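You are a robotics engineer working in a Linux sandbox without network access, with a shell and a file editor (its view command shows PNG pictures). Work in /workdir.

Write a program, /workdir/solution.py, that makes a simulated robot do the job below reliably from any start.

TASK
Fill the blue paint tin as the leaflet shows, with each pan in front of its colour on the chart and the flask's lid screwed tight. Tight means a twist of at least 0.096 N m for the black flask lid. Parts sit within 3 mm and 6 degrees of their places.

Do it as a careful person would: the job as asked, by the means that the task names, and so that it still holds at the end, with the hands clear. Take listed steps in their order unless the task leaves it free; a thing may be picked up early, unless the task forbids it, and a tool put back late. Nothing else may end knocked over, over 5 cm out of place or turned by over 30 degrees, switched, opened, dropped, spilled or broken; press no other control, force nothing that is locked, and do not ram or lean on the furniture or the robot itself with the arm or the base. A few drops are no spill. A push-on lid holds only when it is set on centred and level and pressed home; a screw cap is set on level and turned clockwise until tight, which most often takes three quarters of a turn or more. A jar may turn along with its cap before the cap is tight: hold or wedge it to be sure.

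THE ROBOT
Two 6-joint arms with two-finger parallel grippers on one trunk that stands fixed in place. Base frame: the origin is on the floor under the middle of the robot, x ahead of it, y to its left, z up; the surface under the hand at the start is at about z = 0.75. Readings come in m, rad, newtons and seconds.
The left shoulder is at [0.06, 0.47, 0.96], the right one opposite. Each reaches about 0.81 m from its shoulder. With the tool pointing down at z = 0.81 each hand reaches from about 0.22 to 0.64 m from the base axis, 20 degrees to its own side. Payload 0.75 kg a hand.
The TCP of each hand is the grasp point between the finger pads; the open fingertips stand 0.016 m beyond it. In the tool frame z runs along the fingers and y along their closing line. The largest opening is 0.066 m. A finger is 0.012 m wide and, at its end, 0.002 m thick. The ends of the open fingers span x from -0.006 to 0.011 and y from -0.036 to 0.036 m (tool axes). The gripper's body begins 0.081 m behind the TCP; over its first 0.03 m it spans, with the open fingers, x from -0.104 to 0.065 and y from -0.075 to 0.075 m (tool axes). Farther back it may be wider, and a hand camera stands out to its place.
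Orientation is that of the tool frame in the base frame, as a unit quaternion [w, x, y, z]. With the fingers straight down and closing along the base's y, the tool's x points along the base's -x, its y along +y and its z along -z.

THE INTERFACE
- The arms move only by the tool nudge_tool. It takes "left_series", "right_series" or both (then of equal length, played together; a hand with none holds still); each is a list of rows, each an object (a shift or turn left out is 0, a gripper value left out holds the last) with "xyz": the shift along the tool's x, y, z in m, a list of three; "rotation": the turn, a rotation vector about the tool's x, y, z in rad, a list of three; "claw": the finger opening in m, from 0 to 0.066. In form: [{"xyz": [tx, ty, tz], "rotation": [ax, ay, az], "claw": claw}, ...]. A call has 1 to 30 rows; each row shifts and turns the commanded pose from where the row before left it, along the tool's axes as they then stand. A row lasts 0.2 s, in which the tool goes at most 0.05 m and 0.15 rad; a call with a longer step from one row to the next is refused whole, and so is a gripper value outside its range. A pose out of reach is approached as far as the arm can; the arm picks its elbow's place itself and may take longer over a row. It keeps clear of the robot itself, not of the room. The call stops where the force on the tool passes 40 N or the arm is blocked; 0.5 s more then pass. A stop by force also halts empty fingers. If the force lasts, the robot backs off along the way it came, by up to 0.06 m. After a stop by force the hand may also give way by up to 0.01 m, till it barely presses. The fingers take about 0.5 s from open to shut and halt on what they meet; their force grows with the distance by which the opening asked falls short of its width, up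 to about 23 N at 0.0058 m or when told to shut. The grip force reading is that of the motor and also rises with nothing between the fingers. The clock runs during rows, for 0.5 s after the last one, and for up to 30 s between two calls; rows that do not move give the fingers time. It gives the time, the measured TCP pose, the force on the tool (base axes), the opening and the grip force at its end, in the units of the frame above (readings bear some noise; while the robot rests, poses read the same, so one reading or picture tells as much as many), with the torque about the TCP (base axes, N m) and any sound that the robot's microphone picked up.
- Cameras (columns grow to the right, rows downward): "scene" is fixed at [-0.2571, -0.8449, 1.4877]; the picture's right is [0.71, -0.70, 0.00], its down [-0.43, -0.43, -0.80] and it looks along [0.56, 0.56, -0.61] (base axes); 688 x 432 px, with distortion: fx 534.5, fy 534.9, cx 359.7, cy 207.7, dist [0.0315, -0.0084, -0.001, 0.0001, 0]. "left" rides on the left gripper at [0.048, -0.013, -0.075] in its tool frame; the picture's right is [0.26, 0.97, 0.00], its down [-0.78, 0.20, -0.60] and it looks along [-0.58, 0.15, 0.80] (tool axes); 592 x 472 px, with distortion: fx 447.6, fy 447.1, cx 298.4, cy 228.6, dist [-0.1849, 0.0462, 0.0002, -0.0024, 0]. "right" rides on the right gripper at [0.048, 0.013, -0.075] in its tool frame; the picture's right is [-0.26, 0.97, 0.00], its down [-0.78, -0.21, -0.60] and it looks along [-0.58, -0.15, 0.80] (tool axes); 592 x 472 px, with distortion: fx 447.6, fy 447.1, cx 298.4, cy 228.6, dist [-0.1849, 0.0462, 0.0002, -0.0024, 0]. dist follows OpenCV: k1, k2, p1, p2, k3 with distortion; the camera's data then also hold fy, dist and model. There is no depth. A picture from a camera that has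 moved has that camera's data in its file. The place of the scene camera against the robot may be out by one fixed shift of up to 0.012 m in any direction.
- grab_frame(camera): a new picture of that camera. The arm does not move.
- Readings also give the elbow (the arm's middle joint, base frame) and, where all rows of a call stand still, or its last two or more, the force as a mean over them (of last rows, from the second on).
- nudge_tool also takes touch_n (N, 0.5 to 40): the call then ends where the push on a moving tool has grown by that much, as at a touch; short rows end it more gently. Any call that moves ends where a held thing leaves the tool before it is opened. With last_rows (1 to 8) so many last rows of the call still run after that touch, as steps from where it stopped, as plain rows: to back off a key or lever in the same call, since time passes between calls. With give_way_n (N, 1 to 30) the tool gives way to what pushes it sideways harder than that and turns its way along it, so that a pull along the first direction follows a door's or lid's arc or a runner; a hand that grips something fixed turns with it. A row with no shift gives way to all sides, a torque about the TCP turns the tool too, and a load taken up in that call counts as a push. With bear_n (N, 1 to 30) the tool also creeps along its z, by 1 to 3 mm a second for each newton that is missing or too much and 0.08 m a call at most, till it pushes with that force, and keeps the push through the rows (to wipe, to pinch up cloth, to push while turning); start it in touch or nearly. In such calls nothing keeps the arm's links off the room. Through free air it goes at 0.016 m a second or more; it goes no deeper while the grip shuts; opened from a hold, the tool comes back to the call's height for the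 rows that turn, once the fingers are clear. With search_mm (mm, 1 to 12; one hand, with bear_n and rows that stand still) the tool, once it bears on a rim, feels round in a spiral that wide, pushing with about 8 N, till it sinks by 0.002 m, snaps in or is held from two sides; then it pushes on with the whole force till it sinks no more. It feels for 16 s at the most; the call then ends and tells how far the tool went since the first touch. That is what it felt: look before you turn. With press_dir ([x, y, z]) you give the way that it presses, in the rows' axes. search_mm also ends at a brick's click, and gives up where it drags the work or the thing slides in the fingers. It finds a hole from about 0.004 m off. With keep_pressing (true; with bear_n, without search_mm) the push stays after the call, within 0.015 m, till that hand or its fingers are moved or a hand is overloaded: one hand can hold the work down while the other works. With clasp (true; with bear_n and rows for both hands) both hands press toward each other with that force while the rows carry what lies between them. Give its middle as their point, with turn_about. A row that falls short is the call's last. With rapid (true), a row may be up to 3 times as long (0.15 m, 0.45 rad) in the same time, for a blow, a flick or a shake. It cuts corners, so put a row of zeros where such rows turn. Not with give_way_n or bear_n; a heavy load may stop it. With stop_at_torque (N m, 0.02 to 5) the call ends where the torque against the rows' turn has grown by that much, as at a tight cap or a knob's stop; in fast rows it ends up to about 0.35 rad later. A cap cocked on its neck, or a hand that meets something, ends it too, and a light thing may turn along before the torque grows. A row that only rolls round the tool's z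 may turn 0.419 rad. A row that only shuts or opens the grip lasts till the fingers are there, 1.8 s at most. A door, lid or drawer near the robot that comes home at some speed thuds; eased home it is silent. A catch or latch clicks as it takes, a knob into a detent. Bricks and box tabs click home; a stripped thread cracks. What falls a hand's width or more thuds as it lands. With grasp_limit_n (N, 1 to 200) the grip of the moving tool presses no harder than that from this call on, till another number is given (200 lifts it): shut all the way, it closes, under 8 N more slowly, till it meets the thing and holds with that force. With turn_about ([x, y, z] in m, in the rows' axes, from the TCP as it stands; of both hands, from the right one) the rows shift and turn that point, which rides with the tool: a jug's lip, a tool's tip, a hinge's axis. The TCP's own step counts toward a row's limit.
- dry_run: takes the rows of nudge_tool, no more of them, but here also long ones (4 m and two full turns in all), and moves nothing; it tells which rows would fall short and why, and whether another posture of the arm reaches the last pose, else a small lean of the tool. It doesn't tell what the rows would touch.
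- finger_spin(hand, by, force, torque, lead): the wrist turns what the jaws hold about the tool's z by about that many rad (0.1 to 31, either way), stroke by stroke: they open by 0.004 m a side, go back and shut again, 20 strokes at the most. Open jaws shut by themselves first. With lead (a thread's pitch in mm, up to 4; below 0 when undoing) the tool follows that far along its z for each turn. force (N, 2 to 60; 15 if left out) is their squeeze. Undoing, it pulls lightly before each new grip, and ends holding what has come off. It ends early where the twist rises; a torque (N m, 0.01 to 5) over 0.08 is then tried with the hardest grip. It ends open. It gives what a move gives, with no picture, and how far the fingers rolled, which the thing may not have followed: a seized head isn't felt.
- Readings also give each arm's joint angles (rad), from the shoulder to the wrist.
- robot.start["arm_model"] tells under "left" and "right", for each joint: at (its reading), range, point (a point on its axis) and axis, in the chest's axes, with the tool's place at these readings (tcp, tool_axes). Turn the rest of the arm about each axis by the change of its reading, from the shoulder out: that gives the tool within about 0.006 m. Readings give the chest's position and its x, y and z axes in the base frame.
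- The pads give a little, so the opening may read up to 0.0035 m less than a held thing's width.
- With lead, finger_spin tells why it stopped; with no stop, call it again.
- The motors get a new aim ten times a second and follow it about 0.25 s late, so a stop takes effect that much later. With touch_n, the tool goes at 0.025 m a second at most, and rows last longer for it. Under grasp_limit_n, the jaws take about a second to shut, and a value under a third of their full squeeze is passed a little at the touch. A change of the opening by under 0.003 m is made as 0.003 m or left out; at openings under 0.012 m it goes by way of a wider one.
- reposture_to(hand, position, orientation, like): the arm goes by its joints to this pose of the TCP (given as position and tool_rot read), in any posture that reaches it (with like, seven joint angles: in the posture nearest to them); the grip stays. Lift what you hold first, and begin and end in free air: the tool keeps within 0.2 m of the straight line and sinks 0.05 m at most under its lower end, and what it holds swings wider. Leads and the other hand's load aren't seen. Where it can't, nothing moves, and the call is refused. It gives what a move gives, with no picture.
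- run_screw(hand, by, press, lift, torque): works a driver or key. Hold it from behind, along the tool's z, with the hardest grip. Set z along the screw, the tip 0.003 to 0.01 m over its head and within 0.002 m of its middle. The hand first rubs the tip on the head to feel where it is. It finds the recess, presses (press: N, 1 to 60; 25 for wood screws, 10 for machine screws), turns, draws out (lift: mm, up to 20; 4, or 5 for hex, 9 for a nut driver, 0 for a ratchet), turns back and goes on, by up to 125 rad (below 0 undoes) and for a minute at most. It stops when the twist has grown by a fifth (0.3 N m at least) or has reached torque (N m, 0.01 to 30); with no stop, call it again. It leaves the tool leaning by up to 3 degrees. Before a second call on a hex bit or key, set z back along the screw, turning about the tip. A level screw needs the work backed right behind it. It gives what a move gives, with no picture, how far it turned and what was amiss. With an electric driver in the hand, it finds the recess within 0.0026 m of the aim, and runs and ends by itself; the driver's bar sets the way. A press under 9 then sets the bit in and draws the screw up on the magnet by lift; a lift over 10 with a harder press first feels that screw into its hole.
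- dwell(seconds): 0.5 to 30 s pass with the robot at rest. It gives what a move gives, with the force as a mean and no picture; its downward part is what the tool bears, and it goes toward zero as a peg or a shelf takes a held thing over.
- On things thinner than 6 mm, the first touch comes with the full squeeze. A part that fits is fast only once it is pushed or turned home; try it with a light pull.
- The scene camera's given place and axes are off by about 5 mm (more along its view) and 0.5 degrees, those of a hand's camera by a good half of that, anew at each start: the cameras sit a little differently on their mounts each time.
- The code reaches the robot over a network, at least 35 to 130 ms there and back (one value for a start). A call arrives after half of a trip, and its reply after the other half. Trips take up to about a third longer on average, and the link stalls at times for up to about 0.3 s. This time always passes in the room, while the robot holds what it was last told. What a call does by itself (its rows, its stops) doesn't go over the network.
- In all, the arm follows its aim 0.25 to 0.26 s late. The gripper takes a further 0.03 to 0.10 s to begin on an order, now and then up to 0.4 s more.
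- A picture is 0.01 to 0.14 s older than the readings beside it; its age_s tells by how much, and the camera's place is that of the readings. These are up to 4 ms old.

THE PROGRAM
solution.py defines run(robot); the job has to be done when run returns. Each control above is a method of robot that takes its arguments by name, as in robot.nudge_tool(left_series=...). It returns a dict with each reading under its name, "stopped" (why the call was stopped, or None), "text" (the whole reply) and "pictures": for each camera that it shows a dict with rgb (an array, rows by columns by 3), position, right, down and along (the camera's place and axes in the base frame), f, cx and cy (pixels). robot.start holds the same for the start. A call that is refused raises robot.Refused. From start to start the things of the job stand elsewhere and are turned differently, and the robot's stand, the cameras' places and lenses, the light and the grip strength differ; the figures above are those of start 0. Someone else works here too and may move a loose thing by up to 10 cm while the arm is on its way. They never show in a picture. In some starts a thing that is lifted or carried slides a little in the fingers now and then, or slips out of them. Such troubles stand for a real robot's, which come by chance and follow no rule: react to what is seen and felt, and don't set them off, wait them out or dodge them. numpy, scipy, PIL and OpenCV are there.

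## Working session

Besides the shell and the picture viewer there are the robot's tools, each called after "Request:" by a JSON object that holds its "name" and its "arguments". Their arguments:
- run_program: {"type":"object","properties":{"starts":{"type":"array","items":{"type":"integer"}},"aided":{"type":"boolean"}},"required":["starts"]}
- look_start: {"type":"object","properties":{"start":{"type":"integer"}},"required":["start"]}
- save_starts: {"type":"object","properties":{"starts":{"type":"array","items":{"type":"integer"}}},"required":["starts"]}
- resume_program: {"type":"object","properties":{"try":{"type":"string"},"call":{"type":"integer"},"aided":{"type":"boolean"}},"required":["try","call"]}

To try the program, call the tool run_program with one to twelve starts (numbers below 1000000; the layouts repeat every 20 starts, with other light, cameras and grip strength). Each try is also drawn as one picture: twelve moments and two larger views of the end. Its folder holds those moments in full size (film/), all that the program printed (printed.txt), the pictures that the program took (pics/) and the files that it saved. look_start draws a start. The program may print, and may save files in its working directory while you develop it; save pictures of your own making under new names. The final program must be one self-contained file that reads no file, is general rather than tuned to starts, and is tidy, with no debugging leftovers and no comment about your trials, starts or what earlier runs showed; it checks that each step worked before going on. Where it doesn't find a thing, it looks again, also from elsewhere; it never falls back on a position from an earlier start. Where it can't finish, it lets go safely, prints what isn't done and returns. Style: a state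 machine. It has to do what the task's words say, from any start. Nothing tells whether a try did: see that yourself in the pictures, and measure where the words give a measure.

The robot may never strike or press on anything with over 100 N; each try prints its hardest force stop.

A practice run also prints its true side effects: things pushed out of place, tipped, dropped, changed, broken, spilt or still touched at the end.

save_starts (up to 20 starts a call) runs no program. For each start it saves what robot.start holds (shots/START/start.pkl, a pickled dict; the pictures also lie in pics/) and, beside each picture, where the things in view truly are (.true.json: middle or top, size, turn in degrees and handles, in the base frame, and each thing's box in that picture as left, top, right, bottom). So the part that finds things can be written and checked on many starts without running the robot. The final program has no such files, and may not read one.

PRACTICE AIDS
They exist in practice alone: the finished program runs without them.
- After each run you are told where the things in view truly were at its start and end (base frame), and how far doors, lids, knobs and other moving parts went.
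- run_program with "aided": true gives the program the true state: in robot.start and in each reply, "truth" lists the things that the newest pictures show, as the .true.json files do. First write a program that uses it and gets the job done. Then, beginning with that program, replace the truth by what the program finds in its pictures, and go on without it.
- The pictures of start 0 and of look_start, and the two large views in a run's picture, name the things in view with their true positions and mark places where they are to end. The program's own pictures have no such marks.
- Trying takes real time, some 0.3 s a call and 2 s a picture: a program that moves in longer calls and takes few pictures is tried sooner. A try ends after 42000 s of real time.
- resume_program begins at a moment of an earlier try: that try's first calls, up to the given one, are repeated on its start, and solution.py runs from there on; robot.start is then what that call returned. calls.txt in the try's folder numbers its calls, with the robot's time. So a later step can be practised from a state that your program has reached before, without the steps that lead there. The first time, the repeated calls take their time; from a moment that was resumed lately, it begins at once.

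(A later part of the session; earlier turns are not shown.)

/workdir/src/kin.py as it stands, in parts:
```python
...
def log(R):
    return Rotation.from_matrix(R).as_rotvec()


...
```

```bash
cd /workdir && head -c 16000 runs/012_start2/printed.txt
```

```text
PREPARE None
LOCATE_TIN None
   look 1 left True [-409.1  -60.    -4.2  -38.9  -32.3   14.5] t 12.6
   look 2 left True [ 2.4  1.2  2.3 -4.5 -2.2  7.2] t 15.5
     anchor [413.4  52.9 770.7   0.    0.   -0.8]
SURVEY None
   look 3 left True [ 1.9  0.7  1.7 -4.8 -1.4  4.8] t 18.1
     seen [('orange pan', [40, 165, 2]), ('purple pan', [-19, 225, -3]), ('teal pan', [42, 226, -5]), ('green pan', [-34, 147, 0]), ('brush', [114, 208, 16])]
   look 4 right True [ -0.3  18.3   1.2  -2.8  -1.  -21.5] t 28.7
     seen [('orange pan', [42, 167, -1])]
   look 5 right True [ 0.7  1.   0.6 -3.9 -2.4 -1.7] t 31.8
     seen [('yellow pan', [-19, -225, 2]), ('red pan', [41, -165, 0]), ('blue pan', [-19, -165, -1]), ('brown pan', [42, -226, -4]), ('flask', [115, -175, 1])]
PLAN yellow pan right cost 12.6 tilt 0 [ -38. -137.    0.    0.    0.    0.]
PICK yellow pan
   look 6 right True [ 0.5  0.2 -0.4  1.8  1.2 -2. ] t 37.0
     fit yellow pan 1.0 [ -19.  -225.2    1.2    0.6    0.1    5.1]
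     seen [('yellow pan', [-19, -225, 1]), ('blue pan', [-19, -165, -1]), ('brown pan', [41, -225, -1])]
     move 10 [-0.1  2.5  4.9 10.1 -6.5  8. ] q3 1.71
     move 10 [ 0.1 -0.9 -0.4 -4.   2.9 -5.4] q3 1.70
   look 7 right True [ 0.2  0.1 -0.2  0.8  0.3 -0.4] t 40.8
     fit yellow pan 1.0 [ -19.1 -225.1    0.6    0.7   -0.1    5. ]
     move 10 [-0.1 -0.1  0.3 -3.1  1.7 -2.8] q3 1.71
     gap 28.9 held [ 0.   0.2 -0.2  0.2 -0.2  0.2]
CARRY yellow pan
   look 8 right True [ 0.2 -0.  -0.1  0.5 -0.4 -0.3] t 46.7
     fit yellow pan 1.0 [ -42.4 -139.8   34.4    0.5    0.1    0.1]
SET_DOWN yellow pan
     move 10 [ 3.   3.3  1.6  8.2 -8.6 -0.6] q3 1.40
   look 9 right True [ 0.1  0.4 -0.1  0.6 -0.3  0.1] t 48.6
     fit yellow pan 1.0 [ -34.8 -133.2    6.5    0.5   -0.7   -0.1]
     move 3 [ 2.2  1.4  1.3  1.1 -6.9 -2. ] q3 1.40
RELEASE yellow pan
   look 10 right True [-0.   0.1 -0.1  0.3 -0.2  0.4] t 53.2
     fit yellow pan 1.0 [ -35.8 -135.9    0.5    1.     0.2    0.1]
PLAN yellow pan left cost 4.9 tilt 20 final
PICK yellow pan
   look 11 left True [-0.9  3.6 -0.6  4.3  4.2  6.5] t 66.4
     fit yellow pan 1.0 [ -36.2 -135.4    1.3   -0.3    0.1   -0.2]
     seen [('yellow pan', [-36, -135, 1]), ('red pan', [41, -165, 0]), ('blue pan', [-19, -165, 0])]
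     move 10 [-0.3 -1.9  0.2 -3.1 -3.5 -4.4] q3 0.77
   look 12 left True [ 0.1  0.4 -0.1 -3.2 -1.6  2. ] t 68.5
     fit yellow pan 1.0 [ -36.1 -135.5    1.    -0.4    0.1   -0.1]
     move 10 [ 1.7 -0.9  2.3 -3.6 -0.8  1.1] q3 0.76
     move 10 [ 0.7  0.1 -0.1 -0.2 -2.4 -1.1] q3 0.77
     gap 28.9 held [ 0.  -0.8  0.3 -0.3  0.   0.2]
CARRY yellow pan
   look 13 left True [ 0.5  3.   1.9  4.9 -2.5 15.4] t 76.9
     fit yellow pan 1.0 [ 14.3 101.7  38.1  -7.9  -4.9   0.6]
INSERT yellow pan
     move 8 [-0.9  1.   1.6  4.5  2.   3. ] q3 1.81
     move 8 [-0.3  0.3  0.7  3.1  1.2 -0.2] q3 1.80
   look 14 left True [-0.1 -0.2  0.2  0.2 -0.3 -0.7] t 79.8
     fit yellow pan 1.0 [16.  98.7 28.  -7.6 -4.6 -0.4]
     move 1.5 [  2.8  -2.6   5.1 -11.9  -8.3   8.1] q3 1.80
   look 15 left True [ 0.2  0.2 -0.   0.1  0.1  0.4] t 83.3
     fit yellow pan 1.0 [16.4 99.  22.8 -7.6 -4.5 -0.1]
     move 8 [-1.1  1.3 -3.4  5.1 10.1  1. ] q3 1.80
     move 8 [ 0.2 -0.8  0.1  2.  -3.6 -3.4] q3 1.80
   look 16 left True [ 0.  -0.2  0.2 -0.1 -0.5  0.3] t 86.2
     fit yellow pan 1.0 [16.6 97.6 27.3 -7.7 -4.9 -0.5]
     move 1.5 [ 1.1 -0.8  2.8 -6.6 -4.   7. ] q3 1.81
   look 17 left True [ 0.2  0.  -0.   0.1  0.   0.3] t 89.7
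     fit yellow pan 1.0 [ 14.7 100.7  20.5  -7.2  -4.2  -0.2]
     move 8 [ 0.2  0.4 -0.3 -1.  -0.4 -1.7] q3 1.81
   look 18 left True [-0.1 -0.2  0.1  0.1 -0.1 -0.5] t 91.2
     fit yellow pan 1.0 [16.4 98.7 26.8 -7.8 -4.7 -0.4]
     move 1.5 [ 1.4 -0.8  2.4 -2.8 -6.6  0.5] q3 1.81
   look 19 left True [ 0.1 -0.1 -0.1  0.1  0.1  0.1] t 94.7
     fit yellow pan 1.0 [ 14.8 100.6  20.   -7.   -4.3  -0.6]
RELEASE yellow pan
   look 20 left True [-0.1 -0.1  0.1 -0.1 -0.2 -1.2] t 97.6
     fit yellow pan 1.0 [ 14.9 101.   18.2  -0.3   0.1  -0.1]
PLAN orange pan left cost 0.0 tilt 0 final
PICK orange pan
   look 21 left False [0. 0. 0. 0. 0. 0.] t 104.5
     fit orange pan 1.0 [ 41.3 164.1   1.4  -0.3  -1.5 172.9]
     seen [('orange pan', [41, 164, 2]), ('teal pan', [41, 225, -1]), ('green pan', [-33, 146, 0])]
     move 10 [ 1.2 -0.8  0.9 -4.7  0.5  5.5] q3 1.56
   look 22 left False [0. 0. 0. 0. 0. 0.] t 106.6
     fit orange pan 1.0 [ 41.  163.6   0.8  -0.9  -1.3 172.8]
     move 10 [ 0.8 -1.2  0.3 -2.4 -7.2 -1.6] q3 1.57
     move 10 [ 0.5 -1.  -1.1  0.9 -2.1 -2.6] q3 1.56
     move 10 [-0.6  0.3 -0.9  4.   3.5 -2.4] q3 1.56
     gap 28.9 held [-0.   0.1  0.9  0.2  0.3  0.1]
CARRY orange pan
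   look 23 left True [-0.6 -0.1  0.2 -0.9  0.1  0.5] t 120.7
     fit orange pan 1.0 [15.4 76.2 37.9 -9.  -4.7 -0. ]
INSERT orange pan
     move 8 [-0.6  2.  -0.8  0.9  1.3 -2.6] q3 1.52
     move 8 [ 1.1 -0.5  0.4  0.9 -0.6 -0.1] q3 1.50
     move 8 [ 0.3 -0.2 -0.6 -0.4  1.4  3.1] q3 1.51
   look 24 left True [-0.  -0.   0.4 -0.5 -0.1  0.1] t 125.0
     fit orange pan 1.0 [16.6 75.7 26.7 -7.9 -4.7 -0.1]
     move 1.5 [ 0.3 -1.   2.  -2.4 -5.9  2. ] q3 1.51
   look 25 left True [ 0.9 -0.3  0.1  0.1 -0.1 -1.4] t 128.7
     fit orange pan 1.0 [14.7 77.6 19.7 -7.2 -4.3 -0.3]
RELEASE orange pan
   look 26 left True [ 0.2 -0.   0.1  0.  -0.3 -0.2] t 131.6
     fit orange pan 1.0 [14.6 77.8 18.7 -0.8  0.2 -0.1]
PLAN red pan right cost 5.6 tilt 25 final
PICK red pan
   look 27 right True [ 1.3 -0.8  0.7  3.9  1.2 -4.8] t 145.2
     fit red pan 0.0 None
     seen [('red pan', [60, -142, 0])]
     seen [('red pan', [60, -142, 0])]
Trouble: the red pan is not where it was
RECOVER red pan
PLAN red pan right cost 5.6 tilt 25 final
PICK red pan
   look 28 right True [-0.4 -0.8 -0.  -2.  -0.2  0.3] t 147.7
     fit red pan 1.0 [  60.1 -142.3    0.5   -0.1    0.    -2.1]
     seen [('red pan', [60, -142, 1])]
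     move 10 [ 1.4  1.3  3.1  3.5 -3.7  2. ] q3 1.42
     move 10 [-0.   0.5  0.1 -0.  -0.5  2.9] q3 1.43
   look 29 right True [-0.1  0.  -0.2  0.6  0.2 -0.5] t 151.2
     fit red pan 1.0 [  60.1 -142.     0.3   -0.    -0.    -2.1]
     move 10 [-1.4 -0.3 -1.4  0.5  2.6  3. ] q3 1.44
     move 10 [-0.8  0.3 -0.6  2.   2.2  0.4] q3 1.43
     gap 28.9 held [-0.  -0.1  0.6 -0.1 -0.1 -0.1]
CARRY red pan
   look 30 right True [ 0.7 -1.3 -1.  -1.9  1.9 -2.6] t 159.4
     fit red pan 1.0 [17.4 52.1 30.8  6.5 -4.7  0.3]
INSERT red pan
     move 8 [ 2.4  0.7  3.3  4.3 -0.4 -7.6] q3 0.82
     move 8 [ 1.5  0.7  1.2  5.9 -4.   1. ] q3 0.83
     move 8 [ 0.5 -1.6 -0.3 -5.8  3.5 -1.4] q3 0.83
   look 31 right True [-0.3  0.1  0.3 -0.2 -0.2  0.5] t 163.4
     fit red pan 1.0 [16.5 54.8 26.9  7.4 -4.7  0.1]
     move 1.5 [ 0.9  2.5  5.3  9.4 -3.6 -1. ] q3 0.81
   look 32 right True [ 0.2 -0.1 -0.   0.   0.2 -0.4] t 166.8
     fit red pan 1.0 [14.4 55.8 22.9  7.2 -4.2  0.5]
     move 8 [-1.4 -0.9 -6.5 -9.7  2.7  1. ] q3 0.82
     move 8 [ -1.4  -1.8  -5.2 -10.   10.3   0.7] q3 0.82
     move 8 [-0.2  0.8  1.7  1.4 -3.1  1.8] q3 0.82
   look 33 right True [-0.1  0.1  0.   0.   0.   0.2] t 170.8
     fit red pan 1.0 [16.1 57.1 28.8  7.8 -5.   0.3]
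     move 1.5 [ 0.6  2.5  5.7  5.5 -2.6  2.4] q3 0.81
   look 34 right True [ 0.2  0.1 -0.1 -0.   0.  -0.8] t 174.5
     fit red pan 1.0 [14.1 55.9 23.3  7.2 -4.   0.8]
     move 8 [ 0.1  0.2 -0.2 -1.8  5.1  3. ] q3 0.81
   look 35 right True [-0.1  0.1 -0.   0.  -0.1  0.8] t 176.0
     fit red pan 1.0 [16.3 56.6 26.8  8.  -4.4  0.5]
     move 1.5 [ 0.3  0.7  4.   0.3 -5.3 -0.2] q3 0.82
   look 36 right True [ 1.   0.4  0.  -0.1  0.2 -4.9] t 179.5
     fit red pan 1.0 [14.6 54.3 21.7  6.6 -4.2  0.5]
     move 8 [-0.2  0.7  0.3  1.1 -0.8 -2.5] q3 0.83
   look 37 right True [ 0.  -0.  -0.1 -0.  -0.   0.1] t 180.9
     fit red pan 1.0 [16.1 57.1 27.2  8.1 -4.7  0.2]
     move 1.5 [  2.7   3.2   8.4  13.4 -11.3  -3.3] q3 0.82
   look 38 right True [ 0.1 -0.1  0.   0.1  0.1  0.2] t 184.7
     fit red pan 1.0 [16.2 56.6 26.1  7.7 -4.8  0.4]
Trouble: the red pan does not go in
RECOVER red pan
CARRY red pan
   look 39 right True [-0.1  0.1 -0.  -0.1  0.  -0. ] t 186.9
     fit red pan 1.0 [16.7 57.3 40.6  8.1 -5.   0.3]
INSERT red pan
     move 8 [ -2.2  -2.1  -4.  -11.4   7.5   4.7] q3 0.83
     move 8 [ 0.7  2.5  4.3  9.8 -1.4  0.4] q3 0.81
     move 8 [ 1.5  1.4  3.2  4.1 -5.4 -0.8] q3 0.81
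   look 40 right True [-0.  -0.  -0.  -0.   0.  -0.1] t 191.1
     fit red pan 1.0 [17.8 57.5 30.2  7.7 -5.1  0.3]
     move 1.5 [ 2.2  0.9  4.8  8.9 -3.8 -2.4] q3 0.83
   look 41 right True [ 0.3  0.   0.1  0.1  0.1 -0.5] t 194.9
     fit red pan 1.0 [15.9 54.2 22.6  7.3 -4.1  0.6]
     move 8 [ 1.6 -0.2  0.3 -1.1 -3.9 -3.2] q3 0.83
     move 8 [-0.7  0.6 -0.6  0.2 -2.4  1.6] q3 0.83
   look 42 right True [-0.1  0.  -0.1 -0.1  0.1  0.1] t 197.6
     fit red pan 1.0 [15.6 57.  26.3  8.1 -4.8  0.4]
     move 1.5 [ 1.2  1.3  4.5  9.3 -1.4 -4. ] q3 0.83
   look 43 right True [ 0.1  0.3  0.   0.1 -0.  -0.5] t 200.9
     fit red pan 1.0 [14.6 54.8 22.2  7.  -4.   0.4]
     move 8 [ 0.3  0.1 -0.5 -4.2  0.7  0.1] q3 0.83
   look 44 right True [ 0. -0. -0. -0. -0.  0.] t 202.4
     fit red pan 1.0 [16.7 56.4 26.5  7.8 -4.7  0.3]
     move 1.5 [ 1.5  1.1  3.1  8.1 -2.8 -6.4] q3 0.83
   look 45 right True [-0.   0.1 -0.   0.  -0.  -0.1] t 205.7
     fit red pan 1.0 [14.8 54.5 20.7  7.1 -4.1  0.3]
     move 8 [ 0.1  0.1 -0.1  4.4 -1.9 -3.6] q3 0.85
   look 46 right True [ 0.2 -0.2  0.  -0.  -0.2  0.1] t 207.2
     fit red pan 1.0 [16.7 56.3 27.   8.3 -4.8  0.2]
     move 1.5 [ 0.4  1.9  6.   7.4 -5.6  5.6] q3 0.83
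   look 47 right True [ 0.1  0.  -0.  -0.   0.  -1. ] t 210.7
     fit red pan 1.0 [13.9 55.3 23.6  7.  -4.3  1. ]
Trouble: the red pan does not go in
RECOVER red pan
CARRY red pan
   look 48 right True [-0.   0.1  0.   0.  -0.  -0.2] t 213.1
     fit red pan 1.0 [15.3 55.7 37.7  8.1 -4.9  0.5]
INSERT red pan
     move 8 [ 1.1  0.5  2.8 -0.6  0.5 -5.4] q3 0.82
     move 8 [ 0.9  1.1  2.8  2.4 -2.6  0.6] q3 0.82
     move 8 [ 0.3  0.7  0.8  2.5 -2.1  1. ] q3 0.83
   look 49 right True [ 0.  -0.1 -0.  -0.  -0.   0.1] t 217.2
     fit red pan 1.0 [16.7 56.8 27.8  7.8 -4.8  0.4]
     move 1.5 [ 0.8  0.7  2.8  2.   1.2 -5.5] q3 0.83
   look 50 right True [ 0.7  0.4  0.  -0.  -0.  -2.9] t 220.8
     fit red pan 1.0 [14.8 54.4 20.4  6.8 -4.   0.1]
     move 8 [ 0.3 -0.3 -1.7 -4.7  4.6  0.3] q3 0.83
     move 8 [-0.6  0.3 -1.9 -5.7  3.1  2.9] q3 0.83
     move 8 [ 0.2  1.4  0.8  6.3  2.3 -2.2] q3 0.84
   look 51 right True [-0.1  0.  -0.  -0.  -0.   0.3] t 224.8
     fit red pan 1.0 [16.4 57.7 27.8  8.2 -4.5  0.2]
     move 1.5 [ 0.6  0.6  4.   4.6 -1.4 -2.4] q3 0.85
   look 52 right True [ 0.7  0.3 -0.  -0.1  0.1 -4.3] t 228.3
     fit red pan 1.0 [14.7 54.3 21.6  7.  -4.1  0.4]
     move 8 [-0.6 -0.8  0.5 -4.   0.9 -2.3] q3 0.86
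   look 53 right True [ 0.1 -0.  -0.  -0.  -0.   0.3] t 229.8
     fit red pan 1.0 [15.8 55.4 27.5  7.8 -4.8  0.1]
     move 1.5 [ 1.2  1.   3.7  6.9 -2.6 -2.7] q3 0.84
   look 54 right True [ 0.2  0.2  0.   0.  -0.  -0. ] t 233.2
     fit red pan 1.0 [14.7 54.5 21.4  7.  -4.1  0.6]
     move 8 [-0.5  0.2  2.2  7.  -1.8  1.7] q3 0.87
     move 8 [-0.7 -0.3  0.5  2.   2.2 -1.5] q3 0.86
   look 55 right True [ 0.1 -0.2 -0.1 -0.2  0.  -0.1] t 236.0
     fit red pan 1.0 [15.7 55.9 27.4  8.1 -4.7  0.1]
     move 1.5 [ 1.5  0.9  3.8  2.5 -6.5 -2.3] q3 0.84
   look 56 right True [-0.1  0.3 -0.  -0.   0.  -0.6] t 239.5
     fit red pan 1.0 [14.8 54.5 21.4  6.7 -4.3  0.6]
Trouble: the red pan does not go in
RECOVER red pan
CARRY red pan
   look 57 right True [ 0.1 -0.   0.1  0.1 -0.1 -0.6] t 241.8
     fit red pan 1.0 [16.7 57.1 38.8  8.3 -5.   0.3]
INSERT red pan
     move 8 [-0.4 -1.  -0.4 -3.3  2.2 -0.3] q3 0.85
   look 58 right True [ 0.   0.  -0.  -0.  -0.   0.3] t 243.5
     fit red pan 1.0 [16.  55.2 26.6  7.5 -4.7  0.2]
     move 1.5 [ 1.   0.9  2.3  2.6 -1.  -5.1] q3 0.84
   look 59 right True [ 0.6  0.4 -0.  -0.   0.  -3.1] t 247.0
     fit red pan 1.0 [14.9 54.4 20.   6.8 -3.9  0.2]
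RELEASE red pan
   look 60 right True [-0.3  0.3  0.2  0.4  0.2 -0.1] t 250.1
     fit red pan 1.0 [15.  54.1 17.3 -0.4 -0.1  0. ]
PLAN purple pan left cost 0.0 tilt 0 final
PICK purple pan
   look 61 left True [  7.2   2.    0.7  -3.   -0.7 -17.2] t 263.0
     fit purple pan 0.0 None
     seen [('purple pan', [-11, 227, 1]), ('teal pan', [48, 226, 1]), ('green pan', [-28, 149, 0])]
     seen [('purple pan', [-11, 227, 1]), ('teal pan', [48, 226, 1]), ('green pan', [-28, 149, 0])]
Trouble: the purple pan is not where it was
RECOVER purple pan
PLAN purple pan left cost 0.0 tilt 0 final
PICK purple pan
   look 62 left True [ 0.1  0.1  0.1 -0.2  1.  -0.1] t 265.0
     fit purple pan 1.0 [-11.2 227.5   0.5  -0.2   0.2  -1.2]
     seen [('purple pan', [-11, 228, 0]), ('teal pan', [49, 226, 0]), ('green pan', [-28, 149, -1])]
     move 10 [ 0.4  2.7 -0.1  4.8  2.9  0.6] q3 1.94
   look 63 left False [0. 0. 0. 0. 0. 0.] t 267.3
     fit purple pan 1.0 [-11.5 227.9   0.   -0.2  -0.1  -1.1]
     move 10 [-0.7 -0.8 -0.2  4.4  2.3 -3. ] q3 1.94
     gap 28.9 held [-0.   0.9  0.7 -0.2 -0.   0.2]
CARRY purple pan
   look 64 left True [ 0.4  1.7 -0.7  1.   1.8  6.1] t 274.1
     fit purple pan 1.0 [15.9 36.6 32.6 -7.4 -4.6 -0.2]
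INSERT purple pan
     move 8 [ 2.3 -1.1  2.7 -1.3 -2.6  7.2] q3 1.34
     move 8 [ 1.7 -2.2  2.5 -5.  -3.1  7.1] q3 1.34
     move 8 [ 0.8 -0.6  1.   1.4 -2.8 -2.1] q3 1.34
   look 65 left True [-0.   0.   0.   0.1  0.1 -0.3] t 278.4
     fit purple pan 0.98 [17.1 30.1 27.9 -7.8 -4.7 -0.6]
     move 1.5 [ 1.1 -1.7  2.7 -1.8 -6.9 -7.1] q3 1.35
   look 66 left True [ 0.2 -0.   0.   0.  -0.1  1.2] t 282.1
     fit purple pan 1.0 [14.8 32.1 20.4 -7.  -4.3 -0.7]
     move 8 [-1.7  0.8 -6.5  6.9 11.6  6.3] q3 1.35
     move 8 [ 1.   1.2 -2.7  7.1 -1.2 -0.2] q3 1.35
     move 8 [ 0.1  0.8 -1.9  8.6 -0.8 -2.7] q3 1.35
   look 67 left True [-0.1 -0.1  0.1 -0.3 -0.1 -0.3] t 286.0
     fit purple pan 1.0 [16.4 31.6 25.3 -7.2 -4.8 -0.5]
     move 1.5 [ 0.8 -0.9  5.3 -4.4 -3.1 -2.9] q3 1.35
   look 68 left True [-0.  -0.   0.   0.  -0.  -0.5] t 289.5
     fit purple pan 0.98 [14.2 32.7 22.9 -7.4 -4.  -0.6]
     move 8 [ 1.2 -1.   2.1 -5.4 -0.3 -5.5] q3 1.34
     move 8 [ 1.  -1.5  2.6 -0.6 -6.4 -2.8] q3 1.34
     move 8 [ 1.  -2.5  2.8 -6.  -5.5 -4.9] q3 1.34
   look 69 left True [ 0.1 -0.  -0.  -0.1 -0.   0.2] t 293.4
     fit purple pan 0.98 [17.4 28.2 29.8 -8.2 -4.9 -0.7]
     move 1.5 [ 0.8 -0.7  5.  -5.4 -6.   3.1] q3 1.36
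   look 70 left True [ 0.2 -0.3  0.  -0.  -0.   0.4] t 297.5
     fit purple pan 1.0 [14.4 32.8 22.8 -7.1 -4.3 -0.1]
     move 8 [ 0.3 -0.1 -0.6  0.   4.4  1.8] q3 1.35
   look 71 left True [ 0.1 -0.1  0.   0.  -0.  -0.2] t 299.0
     fit purple pan 0.98 [16.7 30.6 26.3 -7.9 -4.5 -0.2]
     move 1.5 [ 0.6 -0.6  2.6 -4.3 -3.3  2.5] q3 1.36
   look 72 left True [ 0.7 -0.8 -0.   0.  -0.   0. ] t 302.5
     fit purple pan 0.98 [14.7 32.3 20.3 -7.2 -4.1 -0.2]
Trouble: the purple pan does not go in
RECOVER purple pan
CARRY purple pan
   look 73 left True [ 0.2 -0.4 -0.  -0.3  0.1  1. ] t 304.8
     fit purple pan 0.98 [16.6 30.2 40.1 -7.9 -5.1 -0.4]
INSERT purple pan
     move 8 [-0.5  0.4 -1.  -3.8 -2.9 -0.3] q3 1.37
   look 74 left True [ 0.1  0.1 -0.2  0.3  0.4  1. ] t 306.6
     fit purple pan 0.98 [16.  31.2 25.7 -8.  -4.8 -0.3]
     move 1.5 [ 0.7 -0.3  1.8  0.4 -3.   2.2] q3 1.36
   look 75 left True [ 0.7 -1.2 -0.   0.  -0.  -0.4] t 310.1
     fit purple pan 1.0 [14.8 32.4 19.7 -6.7 -4.3 -0.1]
RELEASE purple pan
   look 76 left True [-0.   0.1  0.1  0.1  0.1  0.3] t 313.0
     fit purple pan 1.0 [14.9 32.4 17.8 -0.1 -0.   0.4]
PLAN blue pan right cost 1.8 tilt 15 final
PICK blue pan
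   look 77 right True [ 3.5 -2.6  0.1  0.6  0.9  2.7] t 326.0
     fit blue pan 1.0 [ -16.2 -165.1   -0.1   -0.2   -0.    -4.9]
     seen [('blue pan', [-16, -165, 0])]
     move 10 [-0.   0.9  1.   6.8 -4.4  7. ] q3 1.71
   look 78 right True [-0.3 -0.  -0.1 -0.2  1.2  0.1] t 328.3
```

View /workdir/runs/012_start2/film.png

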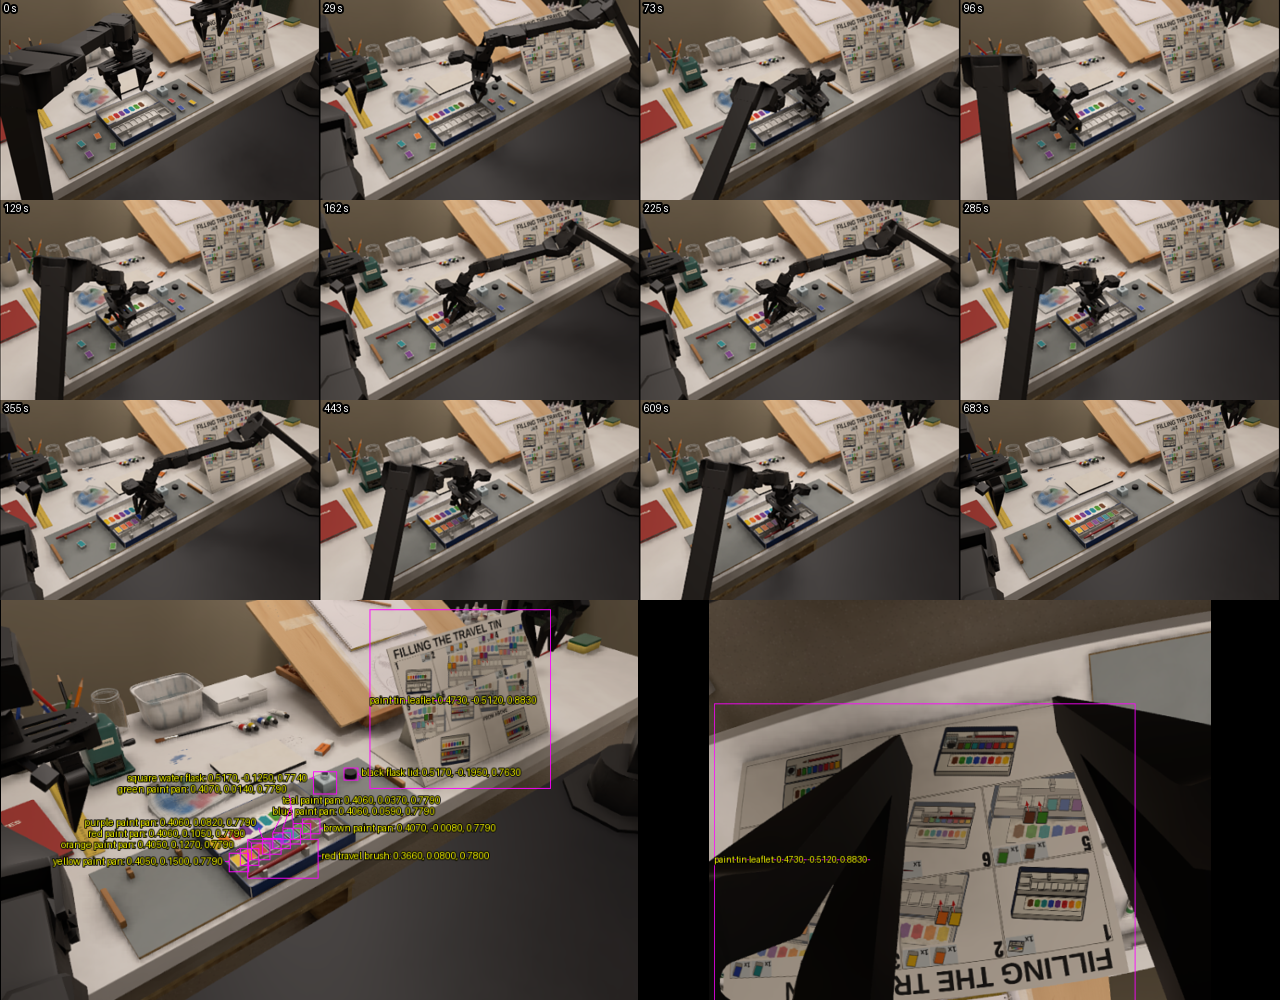

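```bash
cd /workdir && python3 - <<'E'
import pickle,numpy as np
np.set_printoptions(precision=2,suppress=True,linewidth=200)
L=pickle.load(open('runs/012_start2/log.pkl','rb'))
c=[e for e in L if 'aims' in e]
print(c[40]['r'])
E
head -30 runs/012_start2/calls.txt | cut -c1-250
```

```text
{'stopped': None, 'text': "t: 108.3\nleft_position: [0.4459, 0.2213, 0.7817]\nleft_tool_rot: [-0.008, -0.653, 0.757, 0.022]\nleft_ft_force: [2.6, -0.4, 3.0]\nleft_wrist_torque: [-0.01, 0.14, 0.09]\nleft_finger_gap: 0.0429\nleft_grip_force: 0.1\nleft_joint angles: [0.571, 0.651, 0.0, 1.567, 0.003, 0.969, 1.993]\nleft_elbow: [0.2531, 0.346, 1.162]\nright_position: [0.2465, -0.3819, 1.0985]\nright_tool_rot: [0.01, -0.003, 1.0, 0.01]\nright_ft_force: [3.6, 4.7, 4.1]\nright_wrist_torque: [-0.01, -0.1, -0.17]\nright_finger_gap: 0.0398\nright_grip_force: 0.0\nright_joint angles: [0.431, -0.511, 0.0, 1.925, 0.01, 1.705, 0.428]\nright_elbow: [-0.026, -0.51, 1.2512]\nleft joints allow a turn about the tool's z of: [5.061, -1.047]\nchest position: [0.0001, 0.0001, 0.96]\nchest axes: [[1.0, 0.0, 0.0], [0.0, 1.0, 0.0], [0.0, 0.0, 1.0]]", 't': 108.3, 'left_position': [0.4459, 0.2213, 0.7817], 'left_tool_rot': [-0.008, -0.653, 0.757, 0.022], 'left_ft_force': [2.6, -0.4, 3.0], 'left_wrist_torque': [-0.01, 0.14, 0.09], 'left_finger_gap': 0.0429, 'left_grip_force': 0.1, 'left_joint angles': [0.571, 0.651, 0.0, 1.567, 0.003, 0.969, 1.993], 'left_elbow': [0.2531, 0.346, 1.162], 'right_position': [0.2465, -0.3819, 1.0985], 'right_tool_rot': [0.01, -0.003, 1.0, 0.01], 'right_ft_force': [3.6, 4.7, 4.1], 'right_wrist_torque': [-0.01, -0.1, -0.17], 'right_finger_gap': 0.0398, 'right_grip_force': 0.0, 'right_joint angles': [0.431, -0.511, 0.0, 1.925, 0.01, 1.705, 0.428], 'right_elbow': [-0.026, -0.51, 1.2512],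 "left joints allow a turn about the tool's z of": [5.061, -1.047], 'chest position': [0.0001, 0.0001, 0.96], 'chest axes': [[1.0, 0.0, 0.0], [0.0, 1.0, 0.0], [0.0, 0.0, 1.0]]}
1 3.5 s nudge_tool
2 7.7 s nudge_tool
3 10.1 s nudge_tool
4 12.6 s nudge_tool
5 12.7 s grab_frame
6 15.5 s nudge_tool
7 15.6 s grab_frame
8 18.1 s nudge_tool
9 18.2 s grab_frame
10 23.0 s nudge_tool
11 25.6 s nudge_tool
12 28.7 s nudge_tool
13 28.9 s grab_frame
14 31.8 s nudge_tool
15 31.9 s grab_frame
16 37.0 s nudge_tool
17 37.1 s grab_frame
18 39.5 s nudge_tool
19 40.8 s nudge_tool
20 40.9 s grab_frame
21 42.4 s nudge_tool
22 43.9 s nudge_tool
23 46.7 s nudge_tool
24 46.8 s grab_frame
25 48.6 s nudge_tool
26 48.8 s grab_frame
27 50.6 s nudge_tool
28 52.0 s nudge_tool
29 53.2 s nudge_tool
30 53.3 s grab_frame
```

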